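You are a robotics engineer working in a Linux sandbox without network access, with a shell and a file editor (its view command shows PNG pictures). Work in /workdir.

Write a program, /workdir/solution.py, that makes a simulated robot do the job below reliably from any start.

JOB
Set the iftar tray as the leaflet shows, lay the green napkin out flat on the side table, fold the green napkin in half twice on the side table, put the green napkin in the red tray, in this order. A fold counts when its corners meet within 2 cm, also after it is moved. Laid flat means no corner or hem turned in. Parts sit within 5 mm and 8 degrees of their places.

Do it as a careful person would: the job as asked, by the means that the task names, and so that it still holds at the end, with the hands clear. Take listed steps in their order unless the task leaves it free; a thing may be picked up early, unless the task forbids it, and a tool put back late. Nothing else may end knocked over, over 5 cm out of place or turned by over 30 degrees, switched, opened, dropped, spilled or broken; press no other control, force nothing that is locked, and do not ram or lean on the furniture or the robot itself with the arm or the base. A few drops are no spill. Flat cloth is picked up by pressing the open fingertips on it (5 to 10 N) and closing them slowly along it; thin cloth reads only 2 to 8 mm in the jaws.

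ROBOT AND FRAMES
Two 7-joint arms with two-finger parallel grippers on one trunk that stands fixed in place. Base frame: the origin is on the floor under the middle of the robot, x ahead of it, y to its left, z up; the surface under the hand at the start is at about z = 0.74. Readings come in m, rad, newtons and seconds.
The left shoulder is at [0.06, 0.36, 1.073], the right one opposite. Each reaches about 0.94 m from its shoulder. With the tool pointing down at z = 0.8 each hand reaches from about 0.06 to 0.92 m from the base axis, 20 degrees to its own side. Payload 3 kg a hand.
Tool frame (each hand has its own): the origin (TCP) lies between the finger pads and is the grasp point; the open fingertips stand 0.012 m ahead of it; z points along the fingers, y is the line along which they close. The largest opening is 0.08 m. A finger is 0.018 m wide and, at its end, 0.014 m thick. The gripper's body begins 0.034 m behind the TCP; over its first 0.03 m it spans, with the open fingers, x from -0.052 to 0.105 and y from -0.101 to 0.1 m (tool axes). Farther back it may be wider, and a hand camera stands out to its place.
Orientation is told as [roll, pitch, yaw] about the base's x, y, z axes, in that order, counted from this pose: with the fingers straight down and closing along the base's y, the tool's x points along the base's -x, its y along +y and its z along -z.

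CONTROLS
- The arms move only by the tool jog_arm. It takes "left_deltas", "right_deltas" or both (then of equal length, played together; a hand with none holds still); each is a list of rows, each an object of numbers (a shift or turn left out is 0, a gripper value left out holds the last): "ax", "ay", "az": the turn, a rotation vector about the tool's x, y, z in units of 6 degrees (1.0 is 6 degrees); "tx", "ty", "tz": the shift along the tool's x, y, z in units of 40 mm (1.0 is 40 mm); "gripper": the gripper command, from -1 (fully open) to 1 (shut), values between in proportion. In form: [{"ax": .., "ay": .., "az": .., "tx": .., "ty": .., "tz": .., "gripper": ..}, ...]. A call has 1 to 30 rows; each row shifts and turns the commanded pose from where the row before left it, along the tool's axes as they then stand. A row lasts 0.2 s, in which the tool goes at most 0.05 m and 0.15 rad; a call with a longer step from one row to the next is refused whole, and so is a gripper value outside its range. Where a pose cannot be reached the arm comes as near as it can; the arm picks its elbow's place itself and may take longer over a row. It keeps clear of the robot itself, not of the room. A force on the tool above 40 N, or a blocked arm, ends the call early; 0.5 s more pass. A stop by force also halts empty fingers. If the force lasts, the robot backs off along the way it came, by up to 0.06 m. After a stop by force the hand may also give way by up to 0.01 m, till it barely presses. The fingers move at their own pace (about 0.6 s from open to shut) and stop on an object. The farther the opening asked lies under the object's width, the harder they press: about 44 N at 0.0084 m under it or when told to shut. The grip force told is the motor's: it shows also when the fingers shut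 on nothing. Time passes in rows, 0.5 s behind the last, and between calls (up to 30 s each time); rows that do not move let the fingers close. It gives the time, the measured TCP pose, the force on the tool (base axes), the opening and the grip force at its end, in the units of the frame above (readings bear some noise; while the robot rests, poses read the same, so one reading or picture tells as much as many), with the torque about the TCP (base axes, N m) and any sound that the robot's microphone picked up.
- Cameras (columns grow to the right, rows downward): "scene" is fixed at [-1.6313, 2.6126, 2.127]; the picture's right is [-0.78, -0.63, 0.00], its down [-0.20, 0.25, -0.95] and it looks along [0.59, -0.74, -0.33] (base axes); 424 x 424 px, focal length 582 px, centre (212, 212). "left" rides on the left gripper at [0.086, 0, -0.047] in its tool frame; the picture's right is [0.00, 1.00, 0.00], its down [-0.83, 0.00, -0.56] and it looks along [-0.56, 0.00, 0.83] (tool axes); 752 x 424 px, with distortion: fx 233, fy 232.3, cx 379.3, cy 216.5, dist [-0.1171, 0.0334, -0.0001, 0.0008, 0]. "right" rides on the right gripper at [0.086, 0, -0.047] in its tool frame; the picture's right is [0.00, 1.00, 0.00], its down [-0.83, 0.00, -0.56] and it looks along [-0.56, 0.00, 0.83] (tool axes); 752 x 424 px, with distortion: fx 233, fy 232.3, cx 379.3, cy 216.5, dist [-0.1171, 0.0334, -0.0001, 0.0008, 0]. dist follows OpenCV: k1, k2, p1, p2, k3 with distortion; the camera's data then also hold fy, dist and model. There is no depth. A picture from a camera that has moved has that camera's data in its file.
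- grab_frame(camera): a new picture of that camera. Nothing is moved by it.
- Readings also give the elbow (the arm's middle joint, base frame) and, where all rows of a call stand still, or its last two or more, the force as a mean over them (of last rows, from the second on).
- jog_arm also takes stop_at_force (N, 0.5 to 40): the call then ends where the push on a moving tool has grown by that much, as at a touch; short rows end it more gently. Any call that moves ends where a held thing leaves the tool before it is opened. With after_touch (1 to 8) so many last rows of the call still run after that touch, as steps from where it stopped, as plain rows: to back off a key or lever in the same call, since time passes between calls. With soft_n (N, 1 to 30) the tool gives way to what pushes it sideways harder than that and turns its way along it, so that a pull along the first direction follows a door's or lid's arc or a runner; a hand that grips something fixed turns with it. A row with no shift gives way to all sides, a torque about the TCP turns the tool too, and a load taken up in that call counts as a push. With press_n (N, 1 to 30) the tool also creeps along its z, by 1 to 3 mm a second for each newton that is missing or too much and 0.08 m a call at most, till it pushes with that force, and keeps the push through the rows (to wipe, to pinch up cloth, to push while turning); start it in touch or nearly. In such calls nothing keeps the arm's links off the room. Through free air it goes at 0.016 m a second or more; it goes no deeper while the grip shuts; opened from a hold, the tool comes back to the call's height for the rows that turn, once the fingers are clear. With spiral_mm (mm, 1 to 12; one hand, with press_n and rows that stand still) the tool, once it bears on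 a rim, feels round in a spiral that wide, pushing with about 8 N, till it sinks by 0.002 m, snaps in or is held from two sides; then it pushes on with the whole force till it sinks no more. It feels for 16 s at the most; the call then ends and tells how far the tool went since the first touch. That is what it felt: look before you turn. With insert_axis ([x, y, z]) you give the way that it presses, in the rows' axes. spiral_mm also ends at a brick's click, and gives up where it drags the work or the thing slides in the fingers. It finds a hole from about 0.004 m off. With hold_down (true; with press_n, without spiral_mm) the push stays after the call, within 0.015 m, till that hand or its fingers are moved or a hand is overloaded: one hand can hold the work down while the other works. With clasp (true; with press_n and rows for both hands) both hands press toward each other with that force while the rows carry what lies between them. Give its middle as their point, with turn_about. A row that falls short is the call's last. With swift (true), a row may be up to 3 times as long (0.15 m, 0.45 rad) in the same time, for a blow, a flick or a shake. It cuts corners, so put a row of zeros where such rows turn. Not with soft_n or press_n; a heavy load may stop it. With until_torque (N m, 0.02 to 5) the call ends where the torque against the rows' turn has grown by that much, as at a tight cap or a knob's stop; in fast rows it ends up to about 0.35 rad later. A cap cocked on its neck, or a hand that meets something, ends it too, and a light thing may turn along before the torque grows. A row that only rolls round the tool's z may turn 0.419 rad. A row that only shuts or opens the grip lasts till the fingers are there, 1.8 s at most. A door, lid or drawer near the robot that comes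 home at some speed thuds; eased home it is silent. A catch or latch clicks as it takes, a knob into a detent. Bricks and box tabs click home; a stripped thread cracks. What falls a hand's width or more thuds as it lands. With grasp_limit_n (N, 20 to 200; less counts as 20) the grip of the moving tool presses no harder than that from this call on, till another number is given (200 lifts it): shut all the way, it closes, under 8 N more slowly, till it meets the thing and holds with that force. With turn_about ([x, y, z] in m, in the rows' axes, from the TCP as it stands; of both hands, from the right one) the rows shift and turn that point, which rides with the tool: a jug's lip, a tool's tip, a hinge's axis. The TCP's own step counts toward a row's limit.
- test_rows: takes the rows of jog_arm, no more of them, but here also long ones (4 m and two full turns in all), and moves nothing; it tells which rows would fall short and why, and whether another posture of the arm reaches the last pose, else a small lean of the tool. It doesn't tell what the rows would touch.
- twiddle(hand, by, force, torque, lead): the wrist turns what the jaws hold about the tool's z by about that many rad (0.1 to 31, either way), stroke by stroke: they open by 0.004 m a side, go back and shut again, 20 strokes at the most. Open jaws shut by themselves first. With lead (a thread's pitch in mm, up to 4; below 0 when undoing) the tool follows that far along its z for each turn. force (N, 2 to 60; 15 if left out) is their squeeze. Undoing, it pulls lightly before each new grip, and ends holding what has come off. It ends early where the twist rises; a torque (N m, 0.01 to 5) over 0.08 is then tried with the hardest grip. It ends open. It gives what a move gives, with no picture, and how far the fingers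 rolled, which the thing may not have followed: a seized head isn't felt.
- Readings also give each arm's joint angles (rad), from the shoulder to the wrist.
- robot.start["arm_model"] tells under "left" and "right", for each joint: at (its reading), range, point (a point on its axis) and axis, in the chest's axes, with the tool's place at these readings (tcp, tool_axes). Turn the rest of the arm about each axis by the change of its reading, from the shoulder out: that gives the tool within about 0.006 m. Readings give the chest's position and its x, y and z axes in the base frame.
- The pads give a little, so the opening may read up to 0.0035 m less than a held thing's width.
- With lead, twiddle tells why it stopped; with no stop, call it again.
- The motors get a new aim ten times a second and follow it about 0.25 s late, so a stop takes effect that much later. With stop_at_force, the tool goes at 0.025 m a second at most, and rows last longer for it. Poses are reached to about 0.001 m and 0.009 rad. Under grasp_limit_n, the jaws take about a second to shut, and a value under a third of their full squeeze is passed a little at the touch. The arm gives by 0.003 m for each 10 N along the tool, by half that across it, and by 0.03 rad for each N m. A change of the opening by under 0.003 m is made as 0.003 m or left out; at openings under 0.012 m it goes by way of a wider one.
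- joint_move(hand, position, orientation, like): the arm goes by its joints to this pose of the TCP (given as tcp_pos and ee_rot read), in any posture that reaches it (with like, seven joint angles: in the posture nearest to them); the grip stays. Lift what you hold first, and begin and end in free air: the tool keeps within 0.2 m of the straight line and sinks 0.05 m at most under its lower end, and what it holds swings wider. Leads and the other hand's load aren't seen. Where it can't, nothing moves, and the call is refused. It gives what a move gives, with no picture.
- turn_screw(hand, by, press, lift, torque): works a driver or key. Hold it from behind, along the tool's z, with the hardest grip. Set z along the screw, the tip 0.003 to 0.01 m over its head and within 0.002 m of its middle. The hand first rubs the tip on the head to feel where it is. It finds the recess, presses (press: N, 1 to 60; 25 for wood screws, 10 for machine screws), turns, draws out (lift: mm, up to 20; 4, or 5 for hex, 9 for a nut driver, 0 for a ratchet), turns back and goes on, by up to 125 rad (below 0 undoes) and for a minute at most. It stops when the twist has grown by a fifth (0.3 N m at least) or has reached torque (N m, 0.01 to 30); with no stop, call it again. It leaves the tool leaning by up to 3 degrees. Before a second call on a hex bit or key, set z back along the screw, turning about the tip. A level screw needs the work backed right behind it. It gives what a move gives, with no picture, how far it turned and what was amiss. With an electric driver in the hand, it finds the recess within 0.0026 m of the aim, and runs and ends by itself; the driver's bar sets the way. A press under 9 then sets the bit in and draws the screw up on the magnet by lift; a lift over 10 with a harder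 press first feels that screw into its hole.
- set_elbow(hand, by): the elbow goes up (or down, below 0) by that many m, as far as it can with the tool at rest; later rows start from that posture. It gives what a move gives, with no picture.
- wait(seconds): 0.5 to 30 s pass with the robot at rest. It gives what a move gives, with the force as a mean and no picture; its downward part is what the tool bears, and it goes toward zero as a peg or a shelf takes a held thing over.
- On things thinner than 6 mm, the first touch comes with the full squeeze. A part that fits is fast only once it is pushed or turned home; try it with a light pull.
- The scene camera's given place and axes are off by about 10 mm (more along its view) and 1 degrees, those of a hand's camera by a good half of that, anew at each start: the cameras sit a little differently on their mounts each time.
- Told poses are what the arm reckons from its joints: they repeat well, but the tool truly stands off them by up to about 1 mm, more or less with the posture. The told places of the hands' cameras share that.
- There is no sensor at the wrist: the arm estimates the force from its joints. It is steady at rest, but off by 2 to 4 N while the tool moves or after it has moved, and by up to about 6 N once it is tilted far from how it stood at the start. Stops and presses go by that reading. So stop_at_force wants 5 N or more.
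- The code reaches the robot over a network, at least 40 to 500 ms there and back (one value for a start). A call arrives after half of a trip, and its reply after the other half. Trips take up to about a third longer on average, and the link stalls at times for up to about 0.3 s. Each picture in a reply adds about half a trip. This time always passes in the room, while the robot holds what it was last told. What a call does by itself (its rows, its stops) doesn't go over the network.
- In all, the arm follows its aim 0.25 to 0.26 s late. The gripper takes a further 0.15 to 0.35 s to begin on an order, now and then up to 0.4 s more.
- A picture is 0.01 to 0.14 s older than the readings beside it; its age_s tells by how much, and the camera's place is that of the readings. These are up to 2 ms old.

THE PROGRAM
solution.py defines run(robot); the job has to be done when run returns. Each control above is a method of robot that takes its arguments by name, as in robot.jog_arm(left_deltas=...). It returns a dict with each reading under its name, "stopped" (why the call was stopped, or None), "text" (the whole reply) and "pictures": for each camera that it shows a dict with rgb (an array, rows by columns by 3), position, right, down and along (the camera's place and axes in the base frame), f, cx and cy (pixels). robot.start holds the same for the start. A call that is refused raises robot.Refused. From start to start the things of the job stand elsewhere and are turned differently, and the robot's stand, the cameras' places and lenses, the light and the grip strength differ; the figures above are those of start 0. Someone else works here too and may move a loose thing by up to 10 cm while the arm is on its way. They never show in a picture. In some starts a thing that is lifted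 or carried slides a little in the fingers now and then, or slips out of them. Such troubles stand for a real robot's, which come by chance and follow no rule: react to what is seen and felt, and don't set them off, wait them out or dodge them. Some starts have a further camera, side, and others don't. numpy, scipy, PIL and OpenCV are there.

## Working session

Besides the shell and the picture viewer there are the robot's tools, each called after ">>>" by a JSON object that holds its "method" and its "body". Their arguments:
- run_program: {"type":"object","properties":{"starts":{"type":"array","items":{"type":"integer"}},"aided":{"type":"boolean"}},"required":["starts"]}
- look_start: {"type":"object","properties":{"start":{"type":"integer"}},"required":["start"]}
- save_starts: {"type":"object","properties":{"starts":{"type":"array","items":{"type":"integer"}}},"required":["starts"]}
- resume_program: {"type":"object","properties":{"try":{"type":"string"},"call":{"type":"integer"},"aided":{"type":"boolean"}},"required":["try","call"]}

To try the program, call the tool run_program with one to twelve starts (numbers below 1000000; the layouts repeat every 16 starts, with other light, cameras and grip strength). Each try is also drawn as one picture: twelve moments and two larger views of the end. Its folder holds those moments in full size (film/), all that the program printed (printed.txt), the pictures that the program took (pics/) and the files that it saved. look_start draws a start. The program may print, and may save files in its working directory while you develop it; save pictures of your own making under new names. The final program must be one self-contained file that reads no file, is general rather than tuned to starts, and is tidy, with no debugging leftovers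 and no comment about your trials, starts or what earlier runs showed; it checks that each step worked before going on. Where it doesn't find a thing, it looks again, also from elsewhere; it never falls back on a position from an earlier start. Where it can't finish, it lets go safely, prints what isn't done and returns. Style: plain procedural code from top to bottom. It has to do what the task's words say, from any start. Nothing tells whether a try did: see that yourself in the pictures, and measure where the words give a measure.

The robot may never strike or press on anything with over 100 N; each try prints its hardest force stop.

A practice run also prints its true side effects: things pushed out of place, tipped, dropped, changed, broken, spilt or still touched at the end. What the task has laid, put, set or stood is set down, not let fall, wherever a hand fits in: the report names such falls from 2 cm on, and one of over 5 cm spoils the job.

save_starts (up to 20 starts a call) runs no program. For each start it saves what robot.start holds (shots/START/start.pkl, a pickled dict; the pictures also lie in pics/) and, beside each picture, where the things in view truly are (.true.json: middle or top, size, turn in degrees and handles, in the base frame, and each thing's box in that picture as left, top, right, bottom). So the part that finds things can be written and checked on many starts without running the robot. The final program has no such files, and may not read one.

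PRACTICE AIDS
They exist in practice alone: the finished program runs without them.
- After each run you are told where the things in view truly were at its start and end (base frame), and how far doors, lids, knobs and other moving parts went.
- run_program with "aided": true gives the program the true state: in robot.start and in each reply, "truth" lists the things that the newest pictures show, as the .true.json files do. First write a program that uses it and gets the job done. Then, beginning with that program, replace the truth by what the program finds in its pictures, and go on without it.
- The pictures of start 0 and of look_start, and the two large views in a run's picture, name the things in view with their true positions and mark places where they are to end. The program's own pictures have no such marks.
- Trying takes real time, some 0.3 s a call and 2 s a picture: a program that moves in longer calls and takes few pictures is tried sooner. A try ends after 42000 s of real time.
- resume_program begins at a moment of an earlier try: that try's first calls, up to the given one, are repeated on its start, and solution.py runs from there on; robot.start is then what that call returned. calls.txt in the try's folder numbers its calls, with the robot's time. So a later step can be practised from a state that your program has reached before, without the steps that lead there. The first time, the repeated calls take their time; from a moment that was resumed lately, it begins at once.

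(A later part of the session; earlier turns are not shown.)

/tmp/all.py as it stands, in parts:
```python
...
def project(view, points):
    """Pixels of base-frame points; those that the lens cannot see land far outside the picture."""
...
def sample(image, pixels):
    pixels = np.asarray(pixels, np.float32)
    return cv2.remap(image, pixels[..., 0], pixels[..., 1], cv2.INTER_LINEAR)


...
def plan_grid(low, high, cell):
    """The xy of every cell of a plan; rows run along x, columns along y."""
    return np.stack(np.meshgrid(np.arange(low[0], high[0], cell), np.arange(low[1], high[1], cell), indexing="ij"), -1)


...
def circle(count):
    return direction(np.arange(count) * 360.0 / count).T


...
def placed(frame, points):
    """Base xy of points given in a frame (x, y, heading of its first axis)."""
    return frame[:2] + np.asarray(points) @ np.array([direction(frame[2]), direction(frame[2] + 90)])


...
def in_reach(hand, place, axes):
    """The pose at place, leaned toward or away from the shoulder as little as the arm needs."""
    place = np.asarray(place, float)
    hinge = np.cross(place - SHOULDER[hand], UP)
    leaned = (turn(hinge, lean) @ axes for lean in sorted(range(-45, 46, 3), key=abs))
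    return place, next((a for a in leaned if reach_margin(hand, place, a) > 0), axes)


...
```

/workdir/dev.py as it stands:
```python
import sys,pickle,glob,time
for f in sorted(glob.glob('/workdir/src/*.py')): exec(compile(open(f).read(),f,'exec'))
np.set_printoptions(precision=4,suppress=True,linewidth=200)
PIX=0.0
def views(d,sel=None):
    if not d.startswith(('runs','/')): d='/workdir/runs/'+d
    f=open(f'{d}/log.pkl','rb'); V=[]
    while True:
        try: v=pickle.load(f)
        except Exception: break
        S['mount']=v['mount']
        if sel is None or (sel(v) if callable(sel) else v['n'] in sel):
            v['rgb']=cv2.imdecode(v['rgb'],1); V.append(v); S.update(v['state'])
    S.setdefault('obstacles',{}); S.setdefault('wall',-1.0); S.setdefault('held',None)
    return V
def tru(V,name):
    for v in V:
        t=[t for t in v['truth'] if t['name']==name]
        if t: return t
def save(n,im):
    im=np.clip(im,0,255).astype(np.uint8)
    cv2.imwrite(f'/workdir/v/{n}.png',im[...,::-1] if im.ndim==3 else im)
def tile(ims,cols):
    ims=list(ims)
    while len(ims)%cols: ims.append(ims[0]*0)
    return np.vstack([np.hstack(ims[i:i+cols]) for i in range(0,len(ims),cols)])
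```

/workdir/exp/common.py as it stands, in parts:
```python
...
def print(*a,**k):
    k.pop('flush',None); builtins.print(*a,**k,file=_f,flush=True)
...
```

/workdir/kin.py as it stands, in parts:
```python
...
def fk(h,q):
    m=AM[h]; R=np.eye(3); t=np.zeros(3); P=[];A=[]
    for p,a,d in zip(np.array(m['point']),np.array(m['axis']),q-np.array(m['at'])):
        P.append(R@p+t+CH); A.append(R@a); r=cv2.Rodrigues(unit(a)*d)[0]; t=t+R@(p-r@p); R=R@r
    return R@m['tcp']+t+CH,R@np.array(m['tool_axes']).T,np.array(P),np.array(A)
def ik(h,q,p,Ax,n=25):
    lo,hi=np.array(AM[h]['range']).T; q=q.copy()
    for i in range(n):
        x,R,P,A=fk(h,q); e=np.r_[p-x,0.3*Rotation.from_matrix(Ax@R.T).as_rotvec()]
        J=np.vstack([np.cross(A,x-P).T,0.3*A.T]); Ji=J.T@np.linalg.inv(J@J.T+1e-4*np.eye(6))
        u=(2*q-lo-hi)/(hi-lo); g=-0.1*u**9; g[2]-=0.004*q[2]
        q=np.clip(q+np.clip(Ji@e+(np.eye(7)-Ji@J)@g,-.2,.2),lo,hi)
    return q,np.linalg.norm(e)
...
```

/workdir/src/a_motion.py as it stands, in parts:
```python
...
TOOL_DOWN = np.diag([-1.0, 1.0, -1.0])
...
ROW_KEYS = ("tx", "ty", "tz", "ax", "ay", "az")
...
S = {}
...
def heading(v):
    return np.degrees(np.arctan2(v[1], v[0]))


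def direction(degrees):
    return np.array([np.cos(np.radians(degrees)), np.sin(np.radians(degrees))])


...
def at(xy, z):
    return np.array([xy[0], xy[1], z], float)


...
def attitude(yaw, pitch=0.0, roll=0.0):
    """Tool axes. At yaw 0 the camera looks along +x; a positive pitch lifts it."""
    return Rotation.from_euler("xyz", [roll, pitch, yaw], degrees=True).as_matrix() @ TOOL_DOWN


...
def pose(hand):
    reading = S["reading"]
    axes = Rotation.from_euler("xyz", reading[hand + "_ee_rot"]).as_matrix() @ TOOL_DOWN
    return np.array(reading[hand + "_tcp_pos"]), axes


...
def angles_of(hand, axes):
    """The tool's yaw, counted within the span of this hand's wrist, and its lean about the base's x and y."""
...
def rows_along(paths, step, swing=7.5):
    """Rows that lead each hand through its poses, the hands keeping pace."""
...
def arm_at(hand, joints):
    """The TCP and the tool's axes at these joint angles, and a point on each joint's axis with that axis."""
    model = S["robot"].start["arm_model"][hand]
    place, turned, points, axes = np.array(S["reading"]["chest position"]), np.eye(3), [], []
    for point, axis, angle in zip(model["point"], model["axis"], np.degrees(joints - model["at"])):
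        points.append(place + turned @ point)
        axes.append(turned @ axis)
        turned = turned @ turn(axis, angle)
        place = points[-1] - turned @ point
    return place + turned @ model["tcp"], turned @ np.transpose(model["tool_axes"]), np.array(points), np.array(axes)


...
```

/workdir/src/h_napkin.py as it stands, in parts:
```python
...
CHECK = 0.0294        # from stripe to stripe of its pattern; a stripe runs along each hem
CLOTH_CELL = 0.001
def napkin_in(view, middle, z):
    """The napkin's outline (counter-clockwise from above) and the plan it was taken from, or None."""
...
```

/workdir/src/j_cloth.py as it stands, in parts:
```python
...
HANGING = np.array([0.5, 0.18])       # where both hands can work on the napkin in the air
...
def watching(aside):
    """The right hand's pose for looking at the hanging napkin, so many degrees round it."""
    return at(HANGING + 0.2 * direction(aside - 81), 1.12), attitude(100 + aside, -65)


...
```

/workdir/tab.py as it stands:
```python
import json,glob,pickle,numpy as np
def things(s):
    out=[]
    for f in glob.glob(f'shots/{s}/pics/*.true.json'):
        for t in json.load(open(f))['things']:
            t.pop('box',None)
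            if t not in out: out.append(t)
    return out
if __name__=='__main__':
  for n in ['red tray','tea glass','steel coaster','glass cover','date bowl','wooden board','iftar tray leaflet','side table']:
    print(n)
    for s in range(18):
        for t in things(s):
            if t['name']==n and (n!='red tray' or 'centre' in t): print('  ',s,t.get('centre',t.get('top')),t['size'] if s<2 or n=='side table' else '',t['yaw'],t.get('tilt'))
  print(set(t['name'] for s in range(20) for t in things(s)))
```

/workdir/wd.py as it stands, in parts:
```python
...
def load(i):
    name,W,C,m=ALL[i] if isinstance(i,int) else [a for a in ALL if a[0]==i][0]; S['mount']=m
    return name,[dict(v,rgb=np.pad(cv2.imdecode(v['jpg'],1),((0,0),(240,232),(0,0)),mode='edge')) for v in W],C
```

```bash
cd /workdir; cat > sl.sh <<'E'
#!/bin/bash
for d in runs/$1_start*; do echo "== ${d##*_}"; grep -E "area|cands|chosen|rel |broke|shut|stretched|EXC|ELBOW|^ +! |HUNG" $d/log.txt | grep -v "\[pic" | sed 's/  */ /g; s/\[ /[/g' | cut -c1-${2:-170}; done
E
chmod +x sl.sh; ./sl.sh 090 | head -150
```

```text
== start48
 area 0.313 1 [0.625 -0.012 -48.814] [203. 194.] [37. 21. 31. 70.] blunt 22 flat 0 folded 0 TRUE open 0.32 top 0.788 dist [73, 75, 101, 138, 207, 212]
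 shut left left [-7 -1 -19] gap 0.0019 right [41 29 19] gap 0.0019 span 0.292
HUNG 46
 rel [[-19, 46, -263], [6, -1, 19], [47, -64, -275], [-2, -17, -409]]
 cands 0.85 [48 -68 -276] h100 e4; 0.84 [46 -67 -276] h98 e4; 0.84 [45 -68 -275] h96 e5; 0.83 [47 -68 -277] h99 e4;
 chosen cost -0.80 yaw -0 final -90 [48 -68 -276] askew 0 sense -1
 shut right left [-6 -1 -19] gap 0.0019 right [9 1 -13] gap 0.0019 span 0.272
 stretched left [-5 0 -19] gap 0.0019 right [9 0 -14] gap 0.0019 span 0.273
 area 0.983 1 [0.574 0.175 2.411] [302. 302.] [15. 3. 5. 4.] blunt 25 flat 1 folded 0 TRUE open 0.99 top 0.747 dist [302, 303, 304, 305, 426, 432]
 shut left left [5 0 -21] gap 0.0019 right [48 15 19] gap 0.0019 span 0.311
HUNG 155
 rel [[-8, 0, 19], [31, 50, -272], [2, -18, -416], [-11, -60, -270]]
 cands 0.84 [28 49 -272] h-165 e4; 0.79 [29 44 -272] h-166 e7; 0.74 [24 57 -273] h-159 e10; 0.71 [23 60 -273] h-152 e13;
 chosen cost -0.59 yaw 56 final -90 [-2 -64 -274] askew -5 sense -1
 shut right left [8 0 -20] gap 0.0019 right [4 0 -22] gap 0.0019 span 0.266
 stretched left [8 0 -20] gap 0.0019 right [3 0 -22] gap 0.0019 span 0.265
 area 0.988 1 [0.569 0.165 88.843] [305. 301.] [12. 9. 3. 6.] blunt 25 flat 1 folded 0 TRUE open 0.99 top 0.745 dist [301, 305, 305, 306, 426, 434]
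== start50
 area 0.285 1 [0.581 -0.067 51.814] [204. 187.] [24. 37. 81. 29.] blunt 18 flat 0 folded 0 TRUE open 0.3 top 0.79 dist [48, 81, 91, 130, 191, 198]
 shut left left [1 0 -16] gap 0.0018 right [43 22 26] gap 0.0021 span 0.285
HUNG 46
 rel [[-22, 47, -269], [-1, 0, 17], [28, -74, -271], [-8, 2, -414]]
 cands 0.83 [34 -78 -271] h79 e7; 0.81 [36 -78 -271] h81 e8; 0.75 [39 -78 -271] h89 e12; 0.73 [31 -76 -269] h76 e4;
 chosen cost -0.80 yaw 21 final -90 [34 -78 -271] askew 0 sense -1
 shut right left [1 0 -17] gap 0.0016 right [12 0 -12] gap 0.0018 span 0.268
 stretched left [0 -1 -16] gap 0.0016 right [11 0 -11] gap 0.0018 span 0.27
 area 0.987 1 [0.558 0.134 0.423] [304. 302.] [14. 2. 6. 6.] blunt 27 flat 1 folded 0 TRUE open 1.0 top 0.746 dist [304, 304, 304, 306, 427, 433]
 shut left left [-6 0 -16] gap 0.0016 right [45 22 20] gap 0.0018 span 0.308
HUNG 154
 rel [[6, 0, 16], [28, 60, -267], [-6, -27, -417], [14, -72, -279]]
 cands 0.76 [24 -71 -282] h76 e11; 0.74 [22 -70 -282] h73 e9; 0.70 [26 63 -267] h-154 e3; 0.70 [26 62 -266] h-154 e2;
 chosen cost -0.76 yaw 24 final -90 [24 -71 -282] askew 0 sense -1
 shut right left [-5 0 -16] gap 0.0016 right [5 0 -21] gap 0.0018 span 0.276
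 stretched left [-6 -1 -16] gap 0.0016 right [6 1 -21] gap 0.0018 span 0.275
 area 0.972 1 [0.534 0.143 -1.878] [303. 302.] [7. 12. 16. 2.] blunt 25 flat 1 folded 0 TRUE open 0.98 top 0.749 dist [291, 302, 304, 307, 419, 432]
== start51
 area 0.257 1 [0.479 0.139 69.538] [205. 175.] [32. 42. 85. 15.] blunt 128 flat 0 folded 0 TRUE open 0.27 top 0.798 dist [59, 70, 77, 119, 160, 185]
broke the pinch took no cloth
 area 0.265 1 [0.483 0.145 23.962] [206. 179.] [52. 47. 23. 44.] blunt 89 flat 0 folded 0 TRUE open 0.28 top 0.795 dist [61, 67, 74, 130, 163, 201]
 shut left left [-3 -1 -17] gap 0.0017 right [64 4 54] gap 0.002 span 0.278
HUNG 68
 rel [[4, 48, -266], [4, -1, 17], [32, -70, -268], [-3, -15, -416]]
 cands
broke no side corner of the napkin hangs free
 area 0.564 1 [0.535 0.382 -18.905] [306. 243.] [41. 62. 6. 86.] blunt 20 flat 0 folded 0 TRUE open 0.56 top 0.789 dist [156, 160, 176, 179, 227, 311]
 shut left left [-32 9 -5] gap 0.0017 right [66 10 40] gap 0.002 span 0.29
HUNG 167
 rel [[-17, 78, -244], [-8, -43, -411], [74, -24, -302], [36, -1, 3]]
 cands 0.70 [49 -15 -309] h64 e28; 0.46 [48 -15 -307] h121 e29; 0.42 [50 0 -306] h-76 e35; 0.32 [22 -8 -309] h27 e55;
 chosen cost -0.38 yaw -11 final -90 [48 -15 -307] askew 10 sense -1
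 shut right left [-36 5 -2] gap 0.0017 right [13 -1 18] gap 0.0024 span 0.295
 stretched left [-37 -4 -5] gap 0.0017 right [13 0 18] gap 0.0024 span 0.294
 area 0.800 1 [0.484 0.357 -88.394] [309. 255.] [15. 16. 7. 3.] blunt 25 flat 0 folded 0 TRUE open 0.81 top 0.757 dist [209, 227, 301, 305, 371, 374]
== start53
 area 0.263 1 [0.508 0.23 -0.674] [200. 171.] [17. 48. 22. 48.] blunt 60 flat 0 folded 0 TRUE open 0.28 top 0.789 dist [41, 46, 65, 129, 158, 164]
 shut left left [26 1 -15] gap 0.0018 right [-1 -20 77] gap 0.0029 span 0.271
HUNG 44
 rel [[-9, 47, -293], [-18, 12, 10], [49, -48, -251], [11, 8, -407]]
 cands 1.01 [-17 48 -290] h-98 e8; 0.97 [-18 49 -290] h-94 e9; 0.93 [-14 48 -290] h-106 e5; 0.92 [-13 48 -289] h-105 e5;
broke no side corner of the napkin hangs free
 area 0.394 1 [0.493 0.379 -11.402] [290. 204.] [3. 121. 19. 56.] blunt 61 flat 0 folded 0 TRUE open 0.41 top 0.783 dist [68, 151, 156, 188, 249, 297]
broke no corner of the napkin hangs free
 ELBOW NO 143 25 [0.68 0.1 0.21 1.26 0.27 0.58 -0.3 ] ['attempt', 'trail_down', 'follow', 'follow']
trail_down broke off: a pose is out of reach.
 area 0.341 1 [0.499 0.207 88.176] [245. 210.] [90. 13. 4. 31.] blunt 45 flat 0 folded 0 TRUE open 0.36 top 0.783 dist [112, 141, 170, 200, 252, 286]
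broke no corner of the napkin hangs free
 ELBOW NO 184 25 [0.82 0.1 0.05 1.25 0.3 0.59 -0.32] ['attempt', 'trail_down', 'follow', 'follow']
trail_down broke off: a pose is out of reach.
 area 0.280 1 [0.509 0.222 86.241] [232. 164.] [53. 44. 11. 7.] blunt 25 flat 0 folded 0 TRUE open 0.31 top 0.787 dist [117, 156, 168, 235, 240, 248]
== start54
 area 0.284 1 [0.409 0.131 73.191] [201. 186.] [45. 33. 53. 24.] blunt 43 flat 0 folded 0 TRUE open 0.29 top 0.795 dist [56, 81, 101, 126, 171, 186]
 shut left left [9 0 -14] gap 0.0016 right [29 -5 20] gap 0.0023 span 0.309
HUNG 48
 rel [[-11, 1, 13], [-29, 62, -283], [54, 19, -415], [73, 42, -262]]
 cands 0.72 [72 41 -267] h-175 e6; 0.70 [68 52 -268] h-151 e13; 0.69 [-33 63 -284] h-78 e4; 0.69 [-32 64 -285] h-96 e4;
 chosen cost -0.62 yaw -178 final -90 [-7 59 -282] askew 0 sense 1
 shut right left [8 0 -13] gap 0.0016 right [12 0 -8] gap 0.002 span 0.273
 stretched left [9 -1 -14] gap 0.0016 right [5 0 -5] gap 0.002 span 0.272
 area 0.852 1 [0.535 0.323 2.77 ] [299. 285.] [33. 2. 17. 4.] blunt 17 flat 0 folded 0 TRUE open 0.88 top 0.766 dist [270, 278, 297, 306, 389, 422]
 shut left left [11 0 -9] gap 0.0016 right [90 15 30] gap 0.0016 span 0.283
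HUNG 155
 rel [[-11, 0, 9], [-28, 58, -288], [20, 15, -417], [4, -67, -267]]
 cands 0.91 [-29 56 -295] h-89 e7; 0.88 [-26 56 -295] h-96 e7; 0.87 [-26 57 -294] h-96 e6; 0.80 [-31 56 -295] h-87 e8;
 chosen cost -0.58 yaw 22 final -90 [17 -76 -271] askew 0 sense -1
 shut right left [11 1 -8] gap 0.0016 right [5 0 -13] gap 0.0016 span 0.267
 stretched left [12 0 -9] gap 0.0016 right [6 -1 -13] gap 0.0016 span 0.267
 area 0.959 1 [0.541 0.318 -0.492] [302. 300.] [8. 10. 17. 3.] blunt 14 flat 1 folded 0 TRUE open 0.99 top 0.747 dist [292, 297, 304, 306, 418, 430]
== start56
 area 0.278 1 [0.535 0.001 11.094] [211. 168.] [56. 51. 12. 28.] blunt 100 flat 0 folded 0 TRUE open 0.29 top 0.789 dist [46, 70, 89, 131, 170, 188]
broke the pinch took no cloth
 area 0.303 1 [0.532 -0.002 15.293] [206. 179.] [58. 53. 10. 32.] blunt 68 flat 0 folded 0 TRUE open 0.3 top 0.787 dist [33, 91, 96, 124, 179, 183]
broke no corner of the napkin hangs free
 area 0.246 1 [0.446 0.199 11.733] [226. 139.] [22. 53. 17. 53.] blunt 58 flat 0 folded 0 TRUE open 0.25 top 0.787 dist [12, 85, 95, 98, 104, 141]
broke no corner of the napkin hangs free
 area 0.286 1 [0.42 0.181 11.384] [187. 177.] [7. 45. 14. 8.] blunt 22 flat 0 folded 0 TRUE open 0.3 top 0.792 dist [55, 76, 88, 95, 103, 129]
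== start57
 area 0.291 1 [0.435 0.272 86.73 ] [191. 190.] [30. 28. 53. 27.] blunt 52 flat 0 folded 0 TRUE open 0.3 top 0.798 dist [57, 63, 72, 134, 186, 198]
 shut left left [8 0 -15] gap 0.0018 right [25 9 60] gap 0.0018 span 0.312
 ELBOW NO 42 18 [1.25 -0.32 -0.39 2.16 0.95 0.13 -1.11] ['g', 'take_lowest_corner', 'follow', 'follow']
broke a pose is out of reach
 area 0.493 1 [0.417 0.465 -4.198] [344. 217.] [87. 123. 12. 27.] blunt 95 flat 0 folded 0 TRUE open 0.5 top 0.771 dist [63, 86, 143, 266, 287, 305]
 ! 63 jog_arm stopped in row 6 (left hand): the force on the tool passed its limit at 52 N (the readings are from after the stop); the commanded pose is now the measured 
broke the pinch took no cloth
 area 0.488 1 [0.418 0.465 -4.357] [338. 217.] [86. 120. 11. 26.] blunt 77 flat 0 folded 0 TRUE open 0.5 top 0.77 dist [62, 85, 142, 264, 286, 301]
broke the pinch took no cloth
 area 0.479 1 [0.422 0.468 -6.965] [332. 216.] [85. 115. 7. 26.] blunt 73 flat 0 folded 0 TRUE open 0.49 top 0.77 dist [61, 84, 140, 260, 281, 297]
== start58
 area 0.300 1 [0.509 0.238 51.843] [193. 191.] [26. 36. 39. 36.] blunt 51 flat 0 folded 0 TRUE open 0.32 top 0.786 dist [57, 77, 84, 129, 196, 206]
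 shut left left [-18 0 -14] gap 0.0018 right [45 4 31] gap 0.0021 span 0.297
HUNG 45
 rel [[-12, 39, -260], [19, 0, 13], [22, -60, -285], [-10, -19, -414]]
 cands 0.47 [25 -65 -283] h73 e6; 0.45 [28 -66 -285] h74 e9; 0.44 [24 -63 -283] h70 e5; 0.39 [29 -66 -284] h73 e9;
 chosen cost -0.46 yaw 22 final -90 [25 -65 -283] askew -5 sense -1
 shut right left [-19 1 -13] gap 0.0018 right [12 0 -17] gap 0.0018 span 0.276
 stretched left [-19 0 -13] gap 0.0018 right [12 -1 -16] gap 0.0018 span 0.278
 area 0.989 1 [0.473 0.37 1.888] [305. 302.] [16. 3. 6. 4.] blunt 26 flat 1 folded 0 TRUE open 1.0 top 0.746 dist [303, 303, 304, 306, 426, 434]
 shut left left [-11 0 -16] gap 0.0018 right [47 19 25] gap 0.0018 span 0.305
HUNG 153
 rel [[11, 0, 17], [-22, -52, -265], [-66, -4, -414], [-4, -61, -279]]
 cands 0.57 [5 -64 -282] h35 e10; 0.55 [3 -62 -281] h31 e7; 0.48 [3 -63 -281] h35 e7; 0.34 [83 -7 -293] h174 e104;
 chosen cost -0.55 yaw 55 final -90 [5 -64 -282] askew -10 sense -1
 shut right left [-10 0 -17] gap 0.0018 right [1 8 13] gap 0.0018 span 0.274
 stretched left [-9 0 -17] gap 0.0018 right [10 0 -15] gap 0.0018 span 0.274
 area 0.978 1 [0.458 0.38 -82.983] [306. 301.] [3. 7. 14. 11.] blunt 21 flat 1 folded 0 TRUE open 0.98 top 0.751 dist [293, 300, 305, 307, 424, 428]
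== start59
 area 0.340 1 [0.515 0.007 -19.359] [208. 206.] [36. 34. 40. 51.] blunt 26 flat 0 folded 0 TRUE open 0.33 top 0.793 dist [28, 79, 83, 149, 202, 214]
broke no corner of the napkin hangs free
 area 0.221 1 [0.449 0.225 -2.748] [213. 144.] [41. 59. 2. 48.] blunt 39 flat 0 folded 0 TRUE open 0.24 top 0.78 dist [28, 84, 111, 197, 227, 232]
broke no corner of the napkin hangs free
 area 0.222 1 [0.446 0.231 53.366] [186. 156.] [12. 32. 39. 22.] blunt 53 flat 0 folded 0 TRUE open 0.24 top 0.794 dist [26, 107, 109, 130, 158, 175]
broke no corner of the napkin hangs free
 area 0.237 1 [0.429 0.2 -6.34 ] [196. 162.] [64. 30. 10. 19.] blunt 18 flat 0 folded 0 TRUE open 0.25 top 0.792 dist [56, 57, 64, 118, 150, 173]
== start60
 area 0.356 1 [0.461 0.161 50.407] [237. 190.] [5. 30. 63. 60.] blunt 61 flat 0 folded 0 TRUE open 0.38 top 0.795 dist [70, 128, 175, 190, 198, 260]
 shut left left [5 0 -10] gap 0.0017 right [47 30 34] gap 0.002 span 0.294
HUNG 48
 rel [[-4, 0, 10], [-2, 68, -284], [-8, 28, -422], [-30, -51, -273]]
 cands 0.74 [-14 66 -288] h-106 e13; 0.71 [-14 66 -288] h-109 e13; 0.70 [-28 66 -290] h-77 e27; 0.67 [-9 64 -288] h-118 e10;
 chosen cost -0.56 yaw 86 final -90 [-28 -53 -278] askew -5 sense -1
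 shut right left [4 0 -10] gap 0.0017 right [8 0 -6] gap 0.0017 span 0.271
 stretched left [5 0 -10] gap 0.0017 right [8 0 -7] gap 0.0017 span 0.272
 area 0.969 1 [0.53 0.307 0. ] [305. 302.] [11. 11. 15. 4.] blunt 25 flat 1 folded 0 TRUE open 0.98 top 0.747 dist [296, 302, 303, 303, 417, 434]
 shut left left [2 0 -20] gap 0.0017 right [29 33 59] gap 0.002 span 0.329
HUNG 154
 rel [[-4, 0, 20], [-5, -45, -270], [13, -41, -415], [-81, 22, -269]]
 cands 0.76 [1 -46 -272] h40 e7; 0.75 [2 -48 -272] h46 e8; 0.73 [2 -47 -271] h45 e7; 0.73 [0 -45 -272] h41 e6;
 chosen cost -0.73 yaw 44 final -90 [2 -48 -272] askew -10 sense -1
 shut right left [3 1 -21] gap 0.0017 right [5 4 -24] gap 0.0023 span 0.262
 stretched left [4 0 -21] gap 0.0017 right [4 4 -25] gap 0.0023 span 0.26
```

```bash
cd /workdir && ./sl.sh 090 | tail -n +151 | head -60; cat sheet.py t31.py
```

```text
 area 0.406 1 [0.456 0.291 85.061] [366. 180.] [14. 56. 48. 137.] blunt 26 flat 0 folded 0 TRUE open 0.42 top 0.772 dist [158, 181, 188, 246, 286, 391]
 shut left left [-41 -23 -9] gap 0.0017 right [-15 -15 -10] gap 0.0023 span 0.247
HUNG 260
 rel [[24, -29, 5], [43, -29, -301], [-2, -40, -405], [-31, -51, -235]]
 cands 0.78 [-49 -62 -244] h70 e23; 0.78 [-46 -62 -244] h73 e21; 0.70 [-42 -64 -243] h82 e19; 0.66 [38 -26 -304] h99 e6;
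 chosen cost -0.78 yaw 30 final 90 [-49 -62 -244] askew 0 sense 1
 shut right left [-24 -28 -4] gap 0.0017 right [1 0 -3] gap 0.0017 span 0.241
 stretched left [-48 -10 -12] gap 0.0017 right [1 0 -2] gap 0.0017 span 0.24
 area 0.955 1 [0.527 0.318 -6.459] [306. 301.] [10. 5. 26. 4.] blunt 28 flat 0 folded 0 TRUE open 0.96 top 0.754 dist [274, 292, 299, 304, 393, 433]
== start62
 area 0.358 1 [0.493 0.082 67.38 ] [260. 179.] [27. 30. 64. 51.] blunt 66 flat 0 folded 0 TRUE open 0.37 top 0.794 dist [76, 128, 145, 189, 198, 256]
 shut left left [6 1 -13] gap 0.0018 right [46 -8 23] gap 0.0019 span 0.314
HUNG 44
 rel [[-6, 0, 13], [-5, 71, -280], [1, 21, -420], [-27, -54, -270]]
 cands 0.76 [-13 68 -285] h-101 e10; 0.72 [-12 68 -285] h-104 e9; 0.72 [-20 68 -285] h-82 e16; 0.69 [-10 68 -284] h-103 e8;
 chosen cost -0.47 yaw 87 final -90 [-26 -51 -274] askew 0 sense -1
 shut right left [6 0 -13] gap 0.0018 right [9 1 -7] gap 0.0022 span 0.265
 stretched left [6 0 -14] gap 0.0018 right [8 1 -7] gap 0.0022 span 0.266
 area 0.432 1 [0.431 0.214 -63.435] [407. 161.] [45. 18. 108. 70.] blunt 137 flat 0 folded 0 TRUE open 0.46 top 0.77 dist [104, 157, 183, 265, 285, 422]
broke the pinch took no cloth
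 area 0.451 1 [0.432 0.197 -63.905] [409. 161.] [47. 5. 111. 64.] blunt 43 flat 0 folded 0 TRUE open 0.48 top 0.757 dist [107, 172, 183, 261, 288, 433]
broke the pinch took no cloth
 area 0.453 1 [0.43 0.189 -67.687] [414. 159.] [47. 7. 109. 63.] blunt 44 flat 0 folded 0 TRUE open 0.48 top 0.757 dist [111, 178, 184, 256, 289, 434]
== start68
 area 0.306 1 [0.402 0.022 62.987] [216. 188.] [41. 35. 62. 42.] blunt 46 flat 0 folded 0 TRUE open 0.31 top 0.793 dist [58, 70, 83, 136, 192, 205]
broke the pinch took no cloth
 area 0.293 1 [0.406 0.031 -27.979] [190. 188.] [44. 41. 30. 31.] blunt 42 flat 0 folded 0 TRUE open 0.31 top 0.789 dist [52, 69, 75, 140, 193, 208]
 shut left left [-19 13 -11] gap 0.0018 right [69 -12 13] gap 0.0018 span 0.261
HUNG 73
 rel [[15, 13, 6], [18, 59, -269], [20, 5, -425], [46, 85, -290]]
 cands 1.27 [44 85 -293] h-137 e4; 1.27 [41 87 -294] h-131 e6; 0.78 [47 80 -292] h-139 e5; 0.68 [14 70 -300] h-114 e34;
broke no side corner of the napkin hangs free
 area 0.305 1 [0.6 0.176 13.66 ] [328. 119.] [41. 52. 2. 15.] blunt 55 flat 0 folded 0 TRUE open 0.32 top 0.777 dist [25, 114, 120, 206, 279, 296]
broke the pinch took no cloth
 area 0.319 1 [0.582 0.173 15.632] [327. 120.] [41. 46. 5. 15.] blunt 55 flat 0 folded 0 TRUE open 0.33 top 0.775 dist [28, 113, 117, 206, 281, 293]
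from dev import *
# sheet.py run cols scale [n n n | a-b]  -> v/a.png
d,cols,sc=sys.argv[1],int(sys.argv[2]),float(sys.argv[3])
sel=[]
for a in sys.argv[4:]: sel+=list(range(int(a.split('-')[0]),int(a.split('-')[-1])+1))
ims=[]
for v in views(d,sel or None):
    im=cv2.resize(v['rgb'][::-1,::-1],None,fx=sc,fy=sc,interpolation=cv2.INTER_AREA)
    cv2.putText(im,f"{v['n']} {v['hand'][0]}",(5,18),0,0.6,(255,255,0),2); ims.append(im)
save('a',tile(ims,cols))
from dev import *
ims=[]
for v in views(sys.argv[1]):
    m=cv2.convertScaleAbs(v['rgb'],alpha=1.3); T=tru([v],'green napkin')
    if T:
        for p in project(v,np.array(T[0]['own_corners'])): cv2.circle(m,p.round().astype(int).tolist(),3,(255,0,0),-1)
    m=m[:,230:530].copy() if 'see_' not in v['tag'] else cv2.resize(m[:,160:584],(300,300)).repeat(1,0)
    m=np.pad(m,((0,424-len(m)),(0,0),(0,0))); cv2.putText(m,v['hand'][0]+' '+v['tag'][:20],(0,14),0,0.55,(255,255,0),2); ims.append(cv2.resize(m,None,fx=.85,fy=.85))
save('a',tile(ims[:24],6))
```

```bash
cd /workdir && cat > t34.py <<'E'
from dev import *
import re
# hover pictures: fingertips marked; label with outcome
ims=[]
for d in sorted(glob.glob(f'runs/{sys.argv[1]}_start*')):
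    L=open(d+'/log.txt').read().split('\n')
    for v in views(d,lambda v:'hover' in v['tag']):
        i=[k for k,l in enumerate(L) if f"[pic {v['n']} " in l][0]
        nxt=[l for l in L[i+1:] if l.startswith(('broke','HUNG'))][:1]
        out='NO' if nxt and 'took no' in nxt[0] else 'nofree' if nxt and 'no corner' in nxt[0] else 'ok'
        if len(sys.argv)>2 and out not in sys.argv[2:]: continue
        p,a=v['tool']; m=cv2.convertScaleAbs(v['rgb'],alpha=1.2)
        for s in(1,-1): cv2.circle(m,project(v,at(p[:2]+s*.027*a[:2,1],.742)).round().astype(int).tolist(),5,(255,0,0),1)
        T=tru([v],'green napkin')
        if T:
            for q in project(v,np.array(T[0]['own_corners'])): cv2.circle(m,q.round().astype(int).tolist(),3,(255,255,0),-1)
        m=m[:340,200:560].copy(); cv2.putText(m,f"{d[-2:]} {v['n']} {v['hand'][0]} {out} {np.hypot(*angles_of(v['hand'],a)[1:]):.0f}",(0,18),0,0.7,(255,0,255),2); ims.append(m)
save('a',tile(ims[:16],4))
E
python3 t34.py 090 NO nofree
```

```text
(no output)
```

View /workdir/v/a.png

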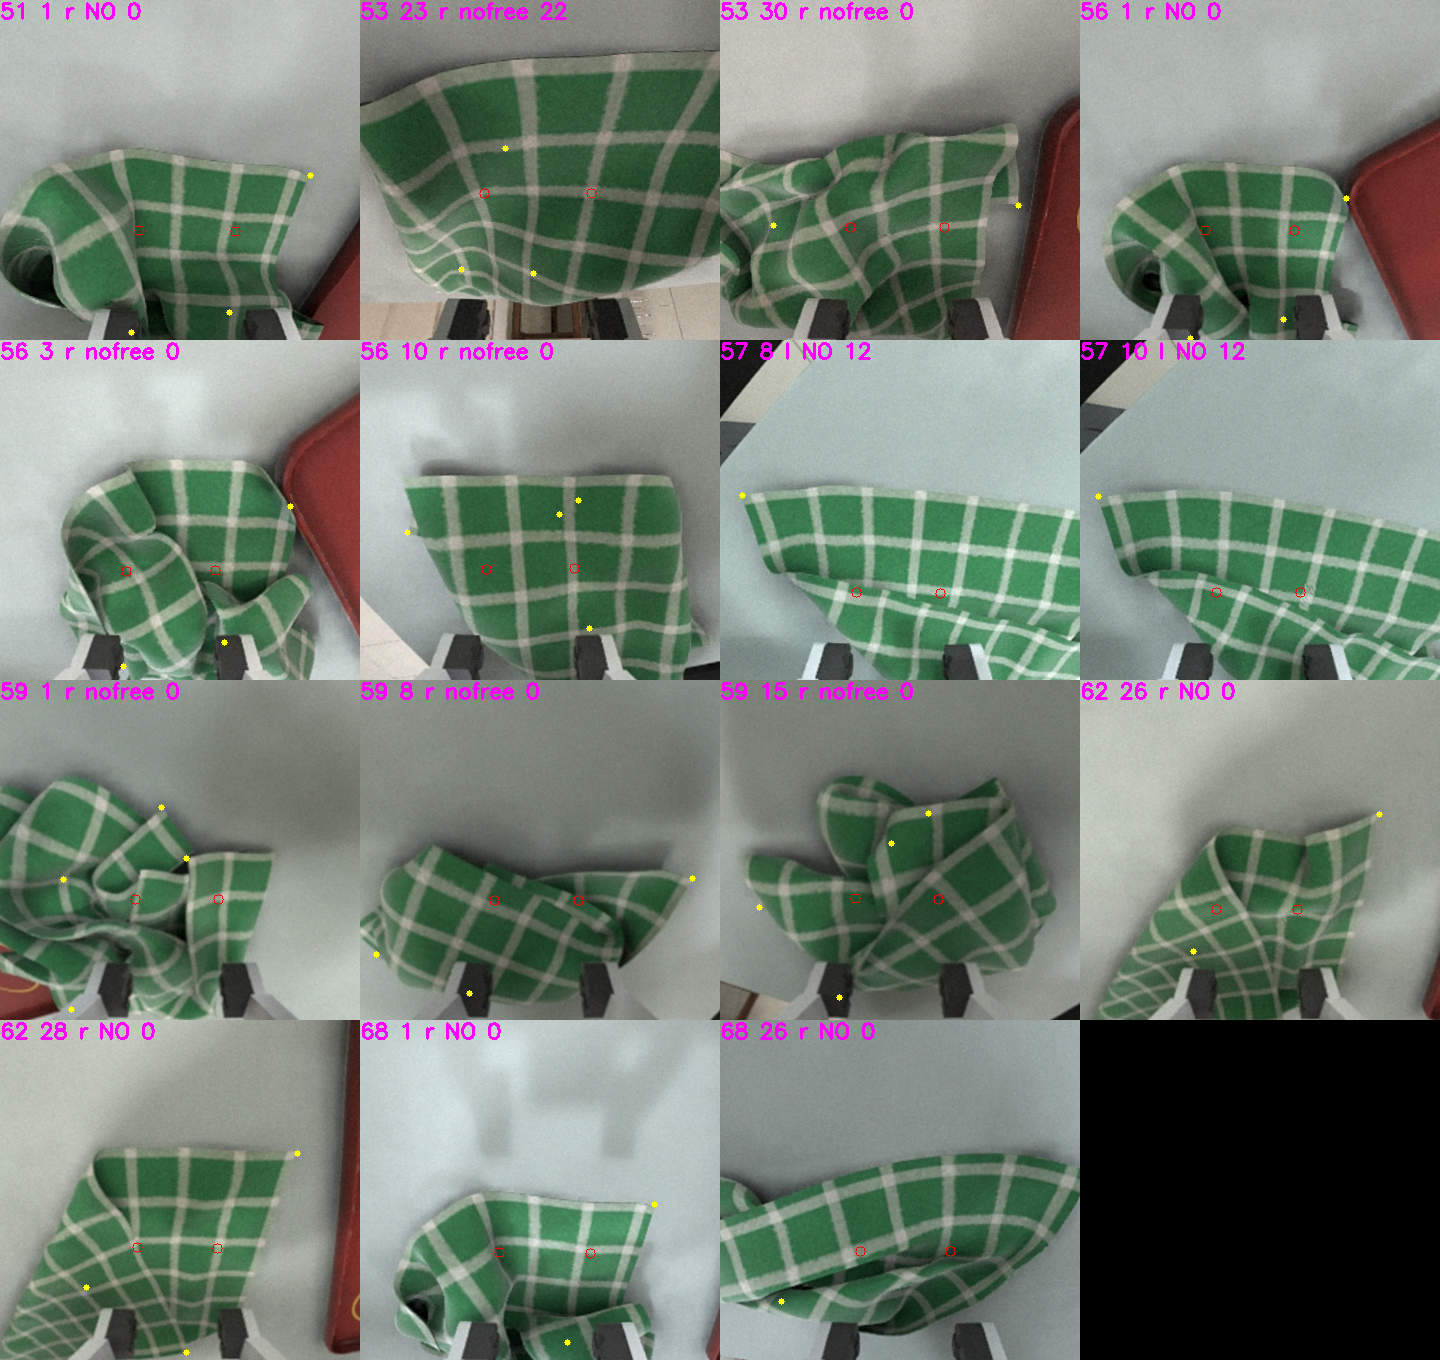

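```bash
cd /workdir; cat > t35.py <<'E'
from dev import *
def evenness(napkin, xy, along):
    patch = plan_grid([-0.038, -CHECK/2], [0.038, CHECK/2], CLOTH_CELL)
    light = sample(napkin["light"], ((placed(np.r_[xy, along], patch) - napkin["origin"]) / CLOTH_CELL)[..., ::-1])
    light = ndimage.gaussian_filter(light,1.5)
    waves = np.exp(2j * np.pi * patch / CHECK)
    return np.abs(((light - light.mean())[..., None] * waves).mean((0, 1))) / light.std()
R=[]
for d in sorted(glob.glob(f'runs/{sys.argv[1]}_start*')):
    L=open(d+'/log.txt').read().split('\n')
    for v in views(d,lambda v:'hover' in v['tag'] or 'see_nap' in v['tag']):
        if 'see_nap' in v['tag']: T=tru([v],'green napkin')[0]; n=napkin_in(v,np.array(T['centre'][:2]),.742); C=np.array(T['own_corners']); continue
        i=[k for k,l in enumerate(L) if f"[pic {v['n']} " in l][0]
        nxt=[l for l in L[i+1:] if l.startswith(('broke','HUNG'))][:1]
        out='NO' if nxt and 'took no' in nxt[0] else 'nofree' if nxt and 'no corner' in nxt[0] else 'ok'
        p,a=v['tool']; e=evenness(n,p[:2],heading(a[:,1])); R.append((e.sum(),f"{d[-2:]} {v['n']} {out} {e.round(2)} d{1000*np.linalg.norm(C[:,:2]-p[:2],axis=1).min():.0f}"))
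for e,r in sorted(R): print(f'{e:.2f}',r)
E
python3 t35.py 090
```

```text
0.16 53 1 ok [0.13 0.03] d52
0.18 56 3 nofree [0.13 0.05] d72
0.21 56 1 NO [0.09 0.12] d57
0.25 59 15 nofree [0.09 0.16] d44
0.37 57 10 NO [0.14 0.23] d102
0.43 59 8 nofree [0.31 0.12] d86
0.44 68 4 ok [0.21 0.23] d69
0.45 57 8 NO [0.23 0.22] d103
0.52 51 3 ok [0.25 0.26] d62
0.53 51 1 NO [0.32 0.21] d69
0.54 68 26 NO [0.13 0.41] d101
0.56 53 30 nofree [0.23 0.33] d68
0.57 57 1 ok [0.25 0.32] d68
0.59 60 52 ok [0.24 0.34] d57
0.59 48 1 ok [0.22 0.37] d70
0.63 62 26 NO [0.37 0.26] d66
0.65 53 23 nofree [0.37 0.27] d31
0.66 59 1 nofree [0.41 0.25] d37
0.67 54 2 ok [0.36 0.31] d34
0.69 50 1 ok [0.35 0.34] d69
0.73 58 1 ok [0.39 0.35] d68
0.74 68 1 NO [0.29 0.46] d67
0.79 51 25 ok [0.49 0.31] d63
0.83 62 28 NO [0.41 0.42] d84
0.84 60 2 ok [0.45 0.39] d72
0.84 56 10 nofree [0.43 0.41] d39
0.86 60 27 ok [0.44 0.42] d87
0.86 62 1 ok [0.45 0.41] d71
0.86 54 27 ok [0.45 0.42] d98
0.87 48 26 ok [0.45 0.43] d72
0.87 58 26 ok [0.44 0.43] d74
0.88 50 26 ok [0.45 0.43] d74
```

```bash
cd /workdir && cat fake.py | head -60; cat kin.py | head -40; grep -n "ELBOW" runs/086_*/log.txt | cut -c1-200; tail -5 runs/090_start57/calls.txt | cut -c1-200
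```

```text
# dry run of the tray steps with a kinematic stand-in for the robot and true part poses
import sys,os,types; os.makedirs('/tmp/999_start0',exist_ok=True); sys.path.insert(0,'/workdir')
from tab import things
T={s:things(s) for s in range(16)}
for s,c,y in((3,[.265,-.238,.749],-84),(3,[.272,-.334,.749],-85),(14,[.283,-.368,.759],-149),(15,[.296,-.325,.759],-41)): T[s].append(dict(name='date',centre=c,yaw=y,tilt=0))
os.chdir('/tmp/999_start0'); exec(open('/workdir/solution.py').read()); print=builtins.print
class R:
    Refused=KeyError; n=0
    def __init__(s): s.r={'time':0,'stopped':None}; [s.r.update({h+'_tcp_pos':[.45,y,1.05],h+'_ee_rot':[0,0,0],h+'_finger_gap':.08,h+'_joint angles':[0]*7}) for h,y in(('left',.6),('right',-.3))]
    def test_rows(s,right_deltas):
        p,A=pose('right')
        for r in right_deltas:
            p=p+A@[r.get(x,0)*.04 for x in('tx','ty','tz')]; A=A@Rotation.from_rotvec([r.get(x,0)*6 for x in('ax','ay','az')],degrees=True).as_matrix()
            w,t,b=wrist_of('right',p,A)
            if not .21<np.linalg.norm(w)<.72 or abs(t)>163: print('X',round(np.linalg.norm(w),3),end=' '); return {'text':''}
        return {'text':'every row is in reach'}
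    def jog_arm(s,right_deltas,**k):
        p,A=pose('right'); s.n+=1
        for r in right_deltas:
            p=p+A@[r.get(x,0)*.04 for x in('tx','ty','tz')]; A=A@Rotation.from_rotvec([r.get(x,0)*6 for x in('ax','ay','az')],degrees=True).as_matrix(); s.r['time']+=.2
            if S['held']: s.top=max(s.top,p[2])
            if 'gripper' in r: s.r['right_finger_gap']=(1-r['gripper'])*.04 or s.w
        s.r['right_tcp_pos']=p; s.r['right_ee_rot']=Rotation.from_matrix(A@TOOL_DOWN).as_euler('xyz'); return s.r
look=lambda h:{'x':1}; refine=lambda v,p,*a:dict(p,match=.5,views=[]); measured=lambda v,p,*a:refine(v,p); look_closer=lambda p,*a:refine(0,p); is_there=lambda p:True; ring_pixels=lambda *a:[0]*50
elbow_keeps_off_wall=lambda r:True; straighten=lambda h:0
_take=take
def take(p,how,*a):
    S['robot'].w={'date':.0323,'bowl':.004}.get(how,np.mean(JAWS[how][1:])); S['robot'].top=0; r=_take(p,how,*a); r and print(how[:4]+how[-1],angles_of('right',pose('right')[1]).round().astype(int),end='>'); return r
wrapf('set_down',lambda r,g,*a:print(angles_of('right',g[1]).round().astype(int),round(g[0][2],3),round(S['robot'].top,2),end=' | '))
for s in map(int,sys.argv[1:]):
    r=R(); S.clear(); S.update(robot=r,reading=r.r,truth=T[s],obstacles={},held=None,loose=[],set=[]); true_room(); t=time.time()
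    b=tr('wooden board')[0]; B=S['board']=np.r_[b['centre'][:2],b['yaw']+90]; S["obstacles"]["board"] = raised(placed(B, plan_grid(-BOARD_HALF, BOARD_HALF + 0.001, 0.005).reshape(-1, 2)), BOARD_Z - 0.003)
    for k in NAME:
        for x in tr(NAME[k]):
            ax=unit(at(direction(x['yaw']),.55*(20<x['tilt']<40))) if k=='date' else unit(at(direction(x['yaw']+90),.057)) if x['tilt']>80 else UP
            S['loose'].append(dict(kind=k,centre=x['centre']-ax*MID[k],axis=ax,match=.5,views=[]))
    print('\n',s,end=' ')
    while S['loose'] and attempt(set_next_part): pass
    print(r.n,round(r.r['time']),round(time.time()-t))
from dev import *
_st=pickle.load(open('/workdir/shots/0/start.pkl','rb')); AM=_st['arm_model']; CH=np.array([0,0,1.073])
def fk(h,q):
    m=AM[h]; R=np.eye(3); t=np.zeros(3); P=[];A=[]
    for p,a,d in zip(np.array(m['point']),np.array(m['axis']),q-np.array(m['at'])):
        P.append(R@p+t+CH); A.append(R@a); r=cv2.Rodrigues(unit(a)*d)[0]; t=t+R@(p-r@p); R=R@r
    return R@m['tcp']+t+CH,R@np.array(m['tool_axes']).T,np.array(P),np.array(A)
def ik(h,q,p,Ax,n=25):
    lo,hi=np.array(AM[h]['range']).T; q=q.copy()
    for i in range(n):
        x,R,P,A=fk(h,q); e=np.r_[p-x,0.3*Rotation.from_matrix(Ax@R.T).as_rotvec()]
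        J=np.vstack([np.cross(A,x-P).T,0.3*A.T]); Ji=J.T@np.linalg.inv(J@J.T+1e-4*np.eye(6))
        u=(2*q-lo-hi)/(hi-lo); g=-0.1*u**9; g[2]-=0.004*q[2]
        q=np.clip(q+np.clip(Ji@e+(np.eye(7)-Ji@J)@g,-.2,.2),lo,hi)
    return q,np.linalg.norm(e)
def walk(h,goals,q=None):
    q=np.array(AM[h]['at']) if q is None else q
    for p,Ax in goals:
        x,R=fk(h,q)[:2]; a,b=angles_of(h,R),angles_of(h,Ax); worst=0
        for s in np.linspace(0,1,16)[1:]:
            q,e=ik(h,q,x+s*(np.array(p)-x),axes_of(a+s*(b-a)),12); worst=max(worst,e)
    return q,worst
if __name__=='__main__':
  print(AM['left']['range'][6])
  for h,sg in (('right',1),('left',-1)):
    for y in (0.05,0.2,0.35):
      for z,pitch,tw in ((1.05,-90,0),(1.05,-135,0),(1.35,-90,180),(1.35,-45,0)):
        out=[]
        for yaw in (-20,10,40,70,100,130):
            A=attitude(sg*yaw,pitch)@turn(UP,tw)
            q,e=walk(h,[([0.48,y,z],attitude(sg*yaw,-60)),([0.48,y,z],A)]); out.append(f'{yaw}:'+('ok ' if e<0.004 else '-- ')+f'{q[4]:+.1f} {q[6]:+.1f}')
        print(h,y,z,pitch,tw,' | '.join(out))
runs/086_start51/log.txt:90:   ELBOW NO 202 11 [ 1.26  0.12 -0.26  2.73  1.26  0.14 -1.66] ['set_next_part', 'look_after', 'look_closer', 'look_at']
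runs/086_start51/log.txt:91:   ELBOW NO 202 9 [ 1.26  0.12 -0.26  2.73  1.26  0.14 -1.66] ['set_next_part', 'look_after', 'look_closer', 'look_at']
runs/086_start51/log.txt:92:   ELBOW NO 202 9 [ 1.26  0.12 -0.26  2.73  1.26  0.14 -1.66] ['set_next_part', 'look_after', 'look_closer', 'look_at']
runs/086_start53/log.txt:107:   ELBOW NO 245 4 [ 1.19  0.37 -1.02  2.7  -0.63  0.17 -1.22] ['straighten', 'attempt', 'move', 'follow']
runs/086_start53/log.txt:115:   ELBOW NO 253 14 [ 0.78  0.05 -0.6   2.3  -0.33  1.23 -0.55] ['g', 'set_next_part', 'take', 'come_near']
runs/086_start53/log.txt:116:   ELBOW NO 253 13 [ 0.78  0.05 -0.6   2.3  -0.33  1.23 -0.55] ['g', 'set_next_part', 'take', 'come_near']
runs/086_start58/log.txt:238:   ELBOW NO 515 18 [ 2.58 -1.18 -1.52  2.13  1.41  0.39 -2.61] ['spread', 'g', 'lay_flat', 'follow']
runs/086_start60/log.txt:13:   ELBOW NO 47 13 [ 0.32  0.19  0.18  2.35 -0.7   0.56 -1.44] ['loose_parts', 'g', 'survey', 'look_at']
runs/086_start60/log.txt:145:   ELBOW NO 314 5 [-1.02  1.27  1.69  2.24 -0.35  0.6  -1.05] ['g', 'take_side_corner', 'move', 'follow']
96 141.4 s test_rows
97 143.3 s jog_arm
98 143.4 s test_rows
99 146.2 s jog_arm
100 146.3 s grab_frame
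```

```bash
cd /workdir && cat > ak.py <<'E'
# kinematic stand-in that tracks joints by least motion
from kin import *
import types
def setup(q,wall=-.577,ql=None):
    S.update(robot=types.SimpleNamespace(start=_st if (_st:=pickle.load(open('/workdir/shots/0/start.pkl','rb'))) else 0),wall=wall,table=(0.2,.65),held=None,obstacles={})
    S['reading']={'chest position':CH}; setq('right',q); setq('left',AM['left']['at'] if ql is None else ql)
def setq(h,q):
    x,R,P,A=fk(h,np.array(q)); S['reading'].update({h+'_joint angles':np.array(q),h+'_tcp_pos':x,h+'_ee_rot':Rotation.from_matrix(R@TOOL_DOWN).as_euler('xyz'),h+'_elbow':P[3]})
def go(path,h='right',tag='',show=True):
    for g in path:
        rows=rows_along({h:[g]},.045)[h]; q=S['reading'][h+'_joint angles']; worst=0; ey=1; lo,hi=np.transpose(AM[h]['range']); lim=9
        for row in np.repeat([[row[key]/2 for key in ROW_KEYS] for row in rows],2,0):
            tcp,tool,points,axes=arm_at(h,q); J=np.vstack([np.cross(axes,tcp-points).T,axes.T])
            c=np.linalg.pinv(J,0.005)@np.r_[tool@row[:3]*.04,tool@np.radians(6*row[3:])]; q=q+c; worst=max(worst,abs(c).max()); ey=min(ey,points[3,1]); lim=min(lim,(q-lo).min(),(hi-q).min())
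        q,e=ik(h,q,*g,3); setq(h,q)
        if show: print(tag,g[0].round(2),q.round(2),f'race {worst:.2f} lim {lim:.2f} elbow y {ey:.2f}')
E
python3 - <<'E'
from ak import *
print(np.array(AM['right']['range']).T)
setup([1.25,-0.32,-0.39,2.16,0.95,0.13,-1.11]); level=pose('right')[1]
go([(at(HANGING - [0, 0.3], 1.33), level), (at(HANGING + [0.03, -0.25], 1.1), attitude(100, -60)), watching(0),watching(25),watching(-25),watching(0),(at(HANGING+[.02,-.12],1.1),attitude(100,-100)),(at(HANGING+[0,-.04],1.1),attitude(100,-100))])
print()
setup([0.68,0.1,0.21,1.26,0.27,0.58,-0.3]); print(pose('right')[0])
go([in_reach('right',at(np.array([.32,.25])-b*direction(200),z),attitude(60)) for b,z in ((0.3, 1.17), (0.3, 1.12), (0.16, 0.92), (0.04, 0.79), (0.0, 0.768))])
E
```

```text
[[-2.8623 -1.7279 -2.8623  0.1047 -2.8623 -0.576  -3.6477]
 [ 2.8623  1.7279  2.8623  3.0369  2.8623  3.1241  2.0769]]
 [ 0.5  -0.12  1.33] [ 1.02 -0.68 -0.44  2.41  0.79  0.34 -1.15] race 0.05 lim 0.61 elbow y -0.49
 [ 0.53 -0.07  1.1 ] [ 1.76 -0.21 -1.41  2.22  1.01  1.04 -2.  ] race 0.08 lim 0.62 elbow y -0.50
 [ 0.53 -0.02  1.12] [ 2.04 -0.21 -1.6   2.15  1.13  1.01 -2.  ] race 0.08 lim 0.83 elbow y -0.40
 [0.61 0.01 1.12] [ 2.7  -0.8  -2.04  1.49  0.45  1.35 -1.77] race 0.11 lim 0.12 elbow y -0.41
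 [ 0.44 -0.01  1.12] [ 1.77 -0.64 -0.94  2.53  1.42  0.08 -2.03] race 0.12 lim 0.19 elbow y -0.48
 [ 0.53 -0.02  1.12] [ 2.03 -0.38 -1.53  2.17  0.98  0.89 -1.93] race 0.09 lim 0.51 elbow y -0.49
 [0.52 0.06 1.1 ] [ 2.38 -0.94 -1.71  2.13  1.3   0.79 -2.44] race 0.06 lim 0.47 elbow y -0.48
 [0.5  0.14 1.1 ] [ 2.6  -1.   -1.72  2.03  1.39  0.66 -2.52] race 0.06 lim 0.26 elbow y -0.48

[0.4977 0.1804 1.5506]
 [0.6  0.35 1.17] [ 0.59  0.74  0.19  0.5   0.    1.39 -0.03] race 1.04 lim -0.60 elbow y -0.28
 [0.6  0.35 1.12] [ 0.76  0.75  0.24  0.92 -0.28  0.46  0.01] race 0.04 lim 0.36 elbow y -0.19
 [0.47 0.3  0.92] [ 0.88  0.97  0.25  0.98 -0.22  1.21  0.05] race 0.08 lim 0.86 elbow y -0.17
 [0.36 0.26 0.79] [ 0.92  0.84  0.24  1.6  -0.27  0.74  0.23] race 0.14 lim 0.81 elbow y -0.13
 [0.32 0.25 0.77] [ 0.95  0.81  0.23  1.72 -0.28  0.65  0.29] race 0.03 lim 0.90 elbow y -0.12
```

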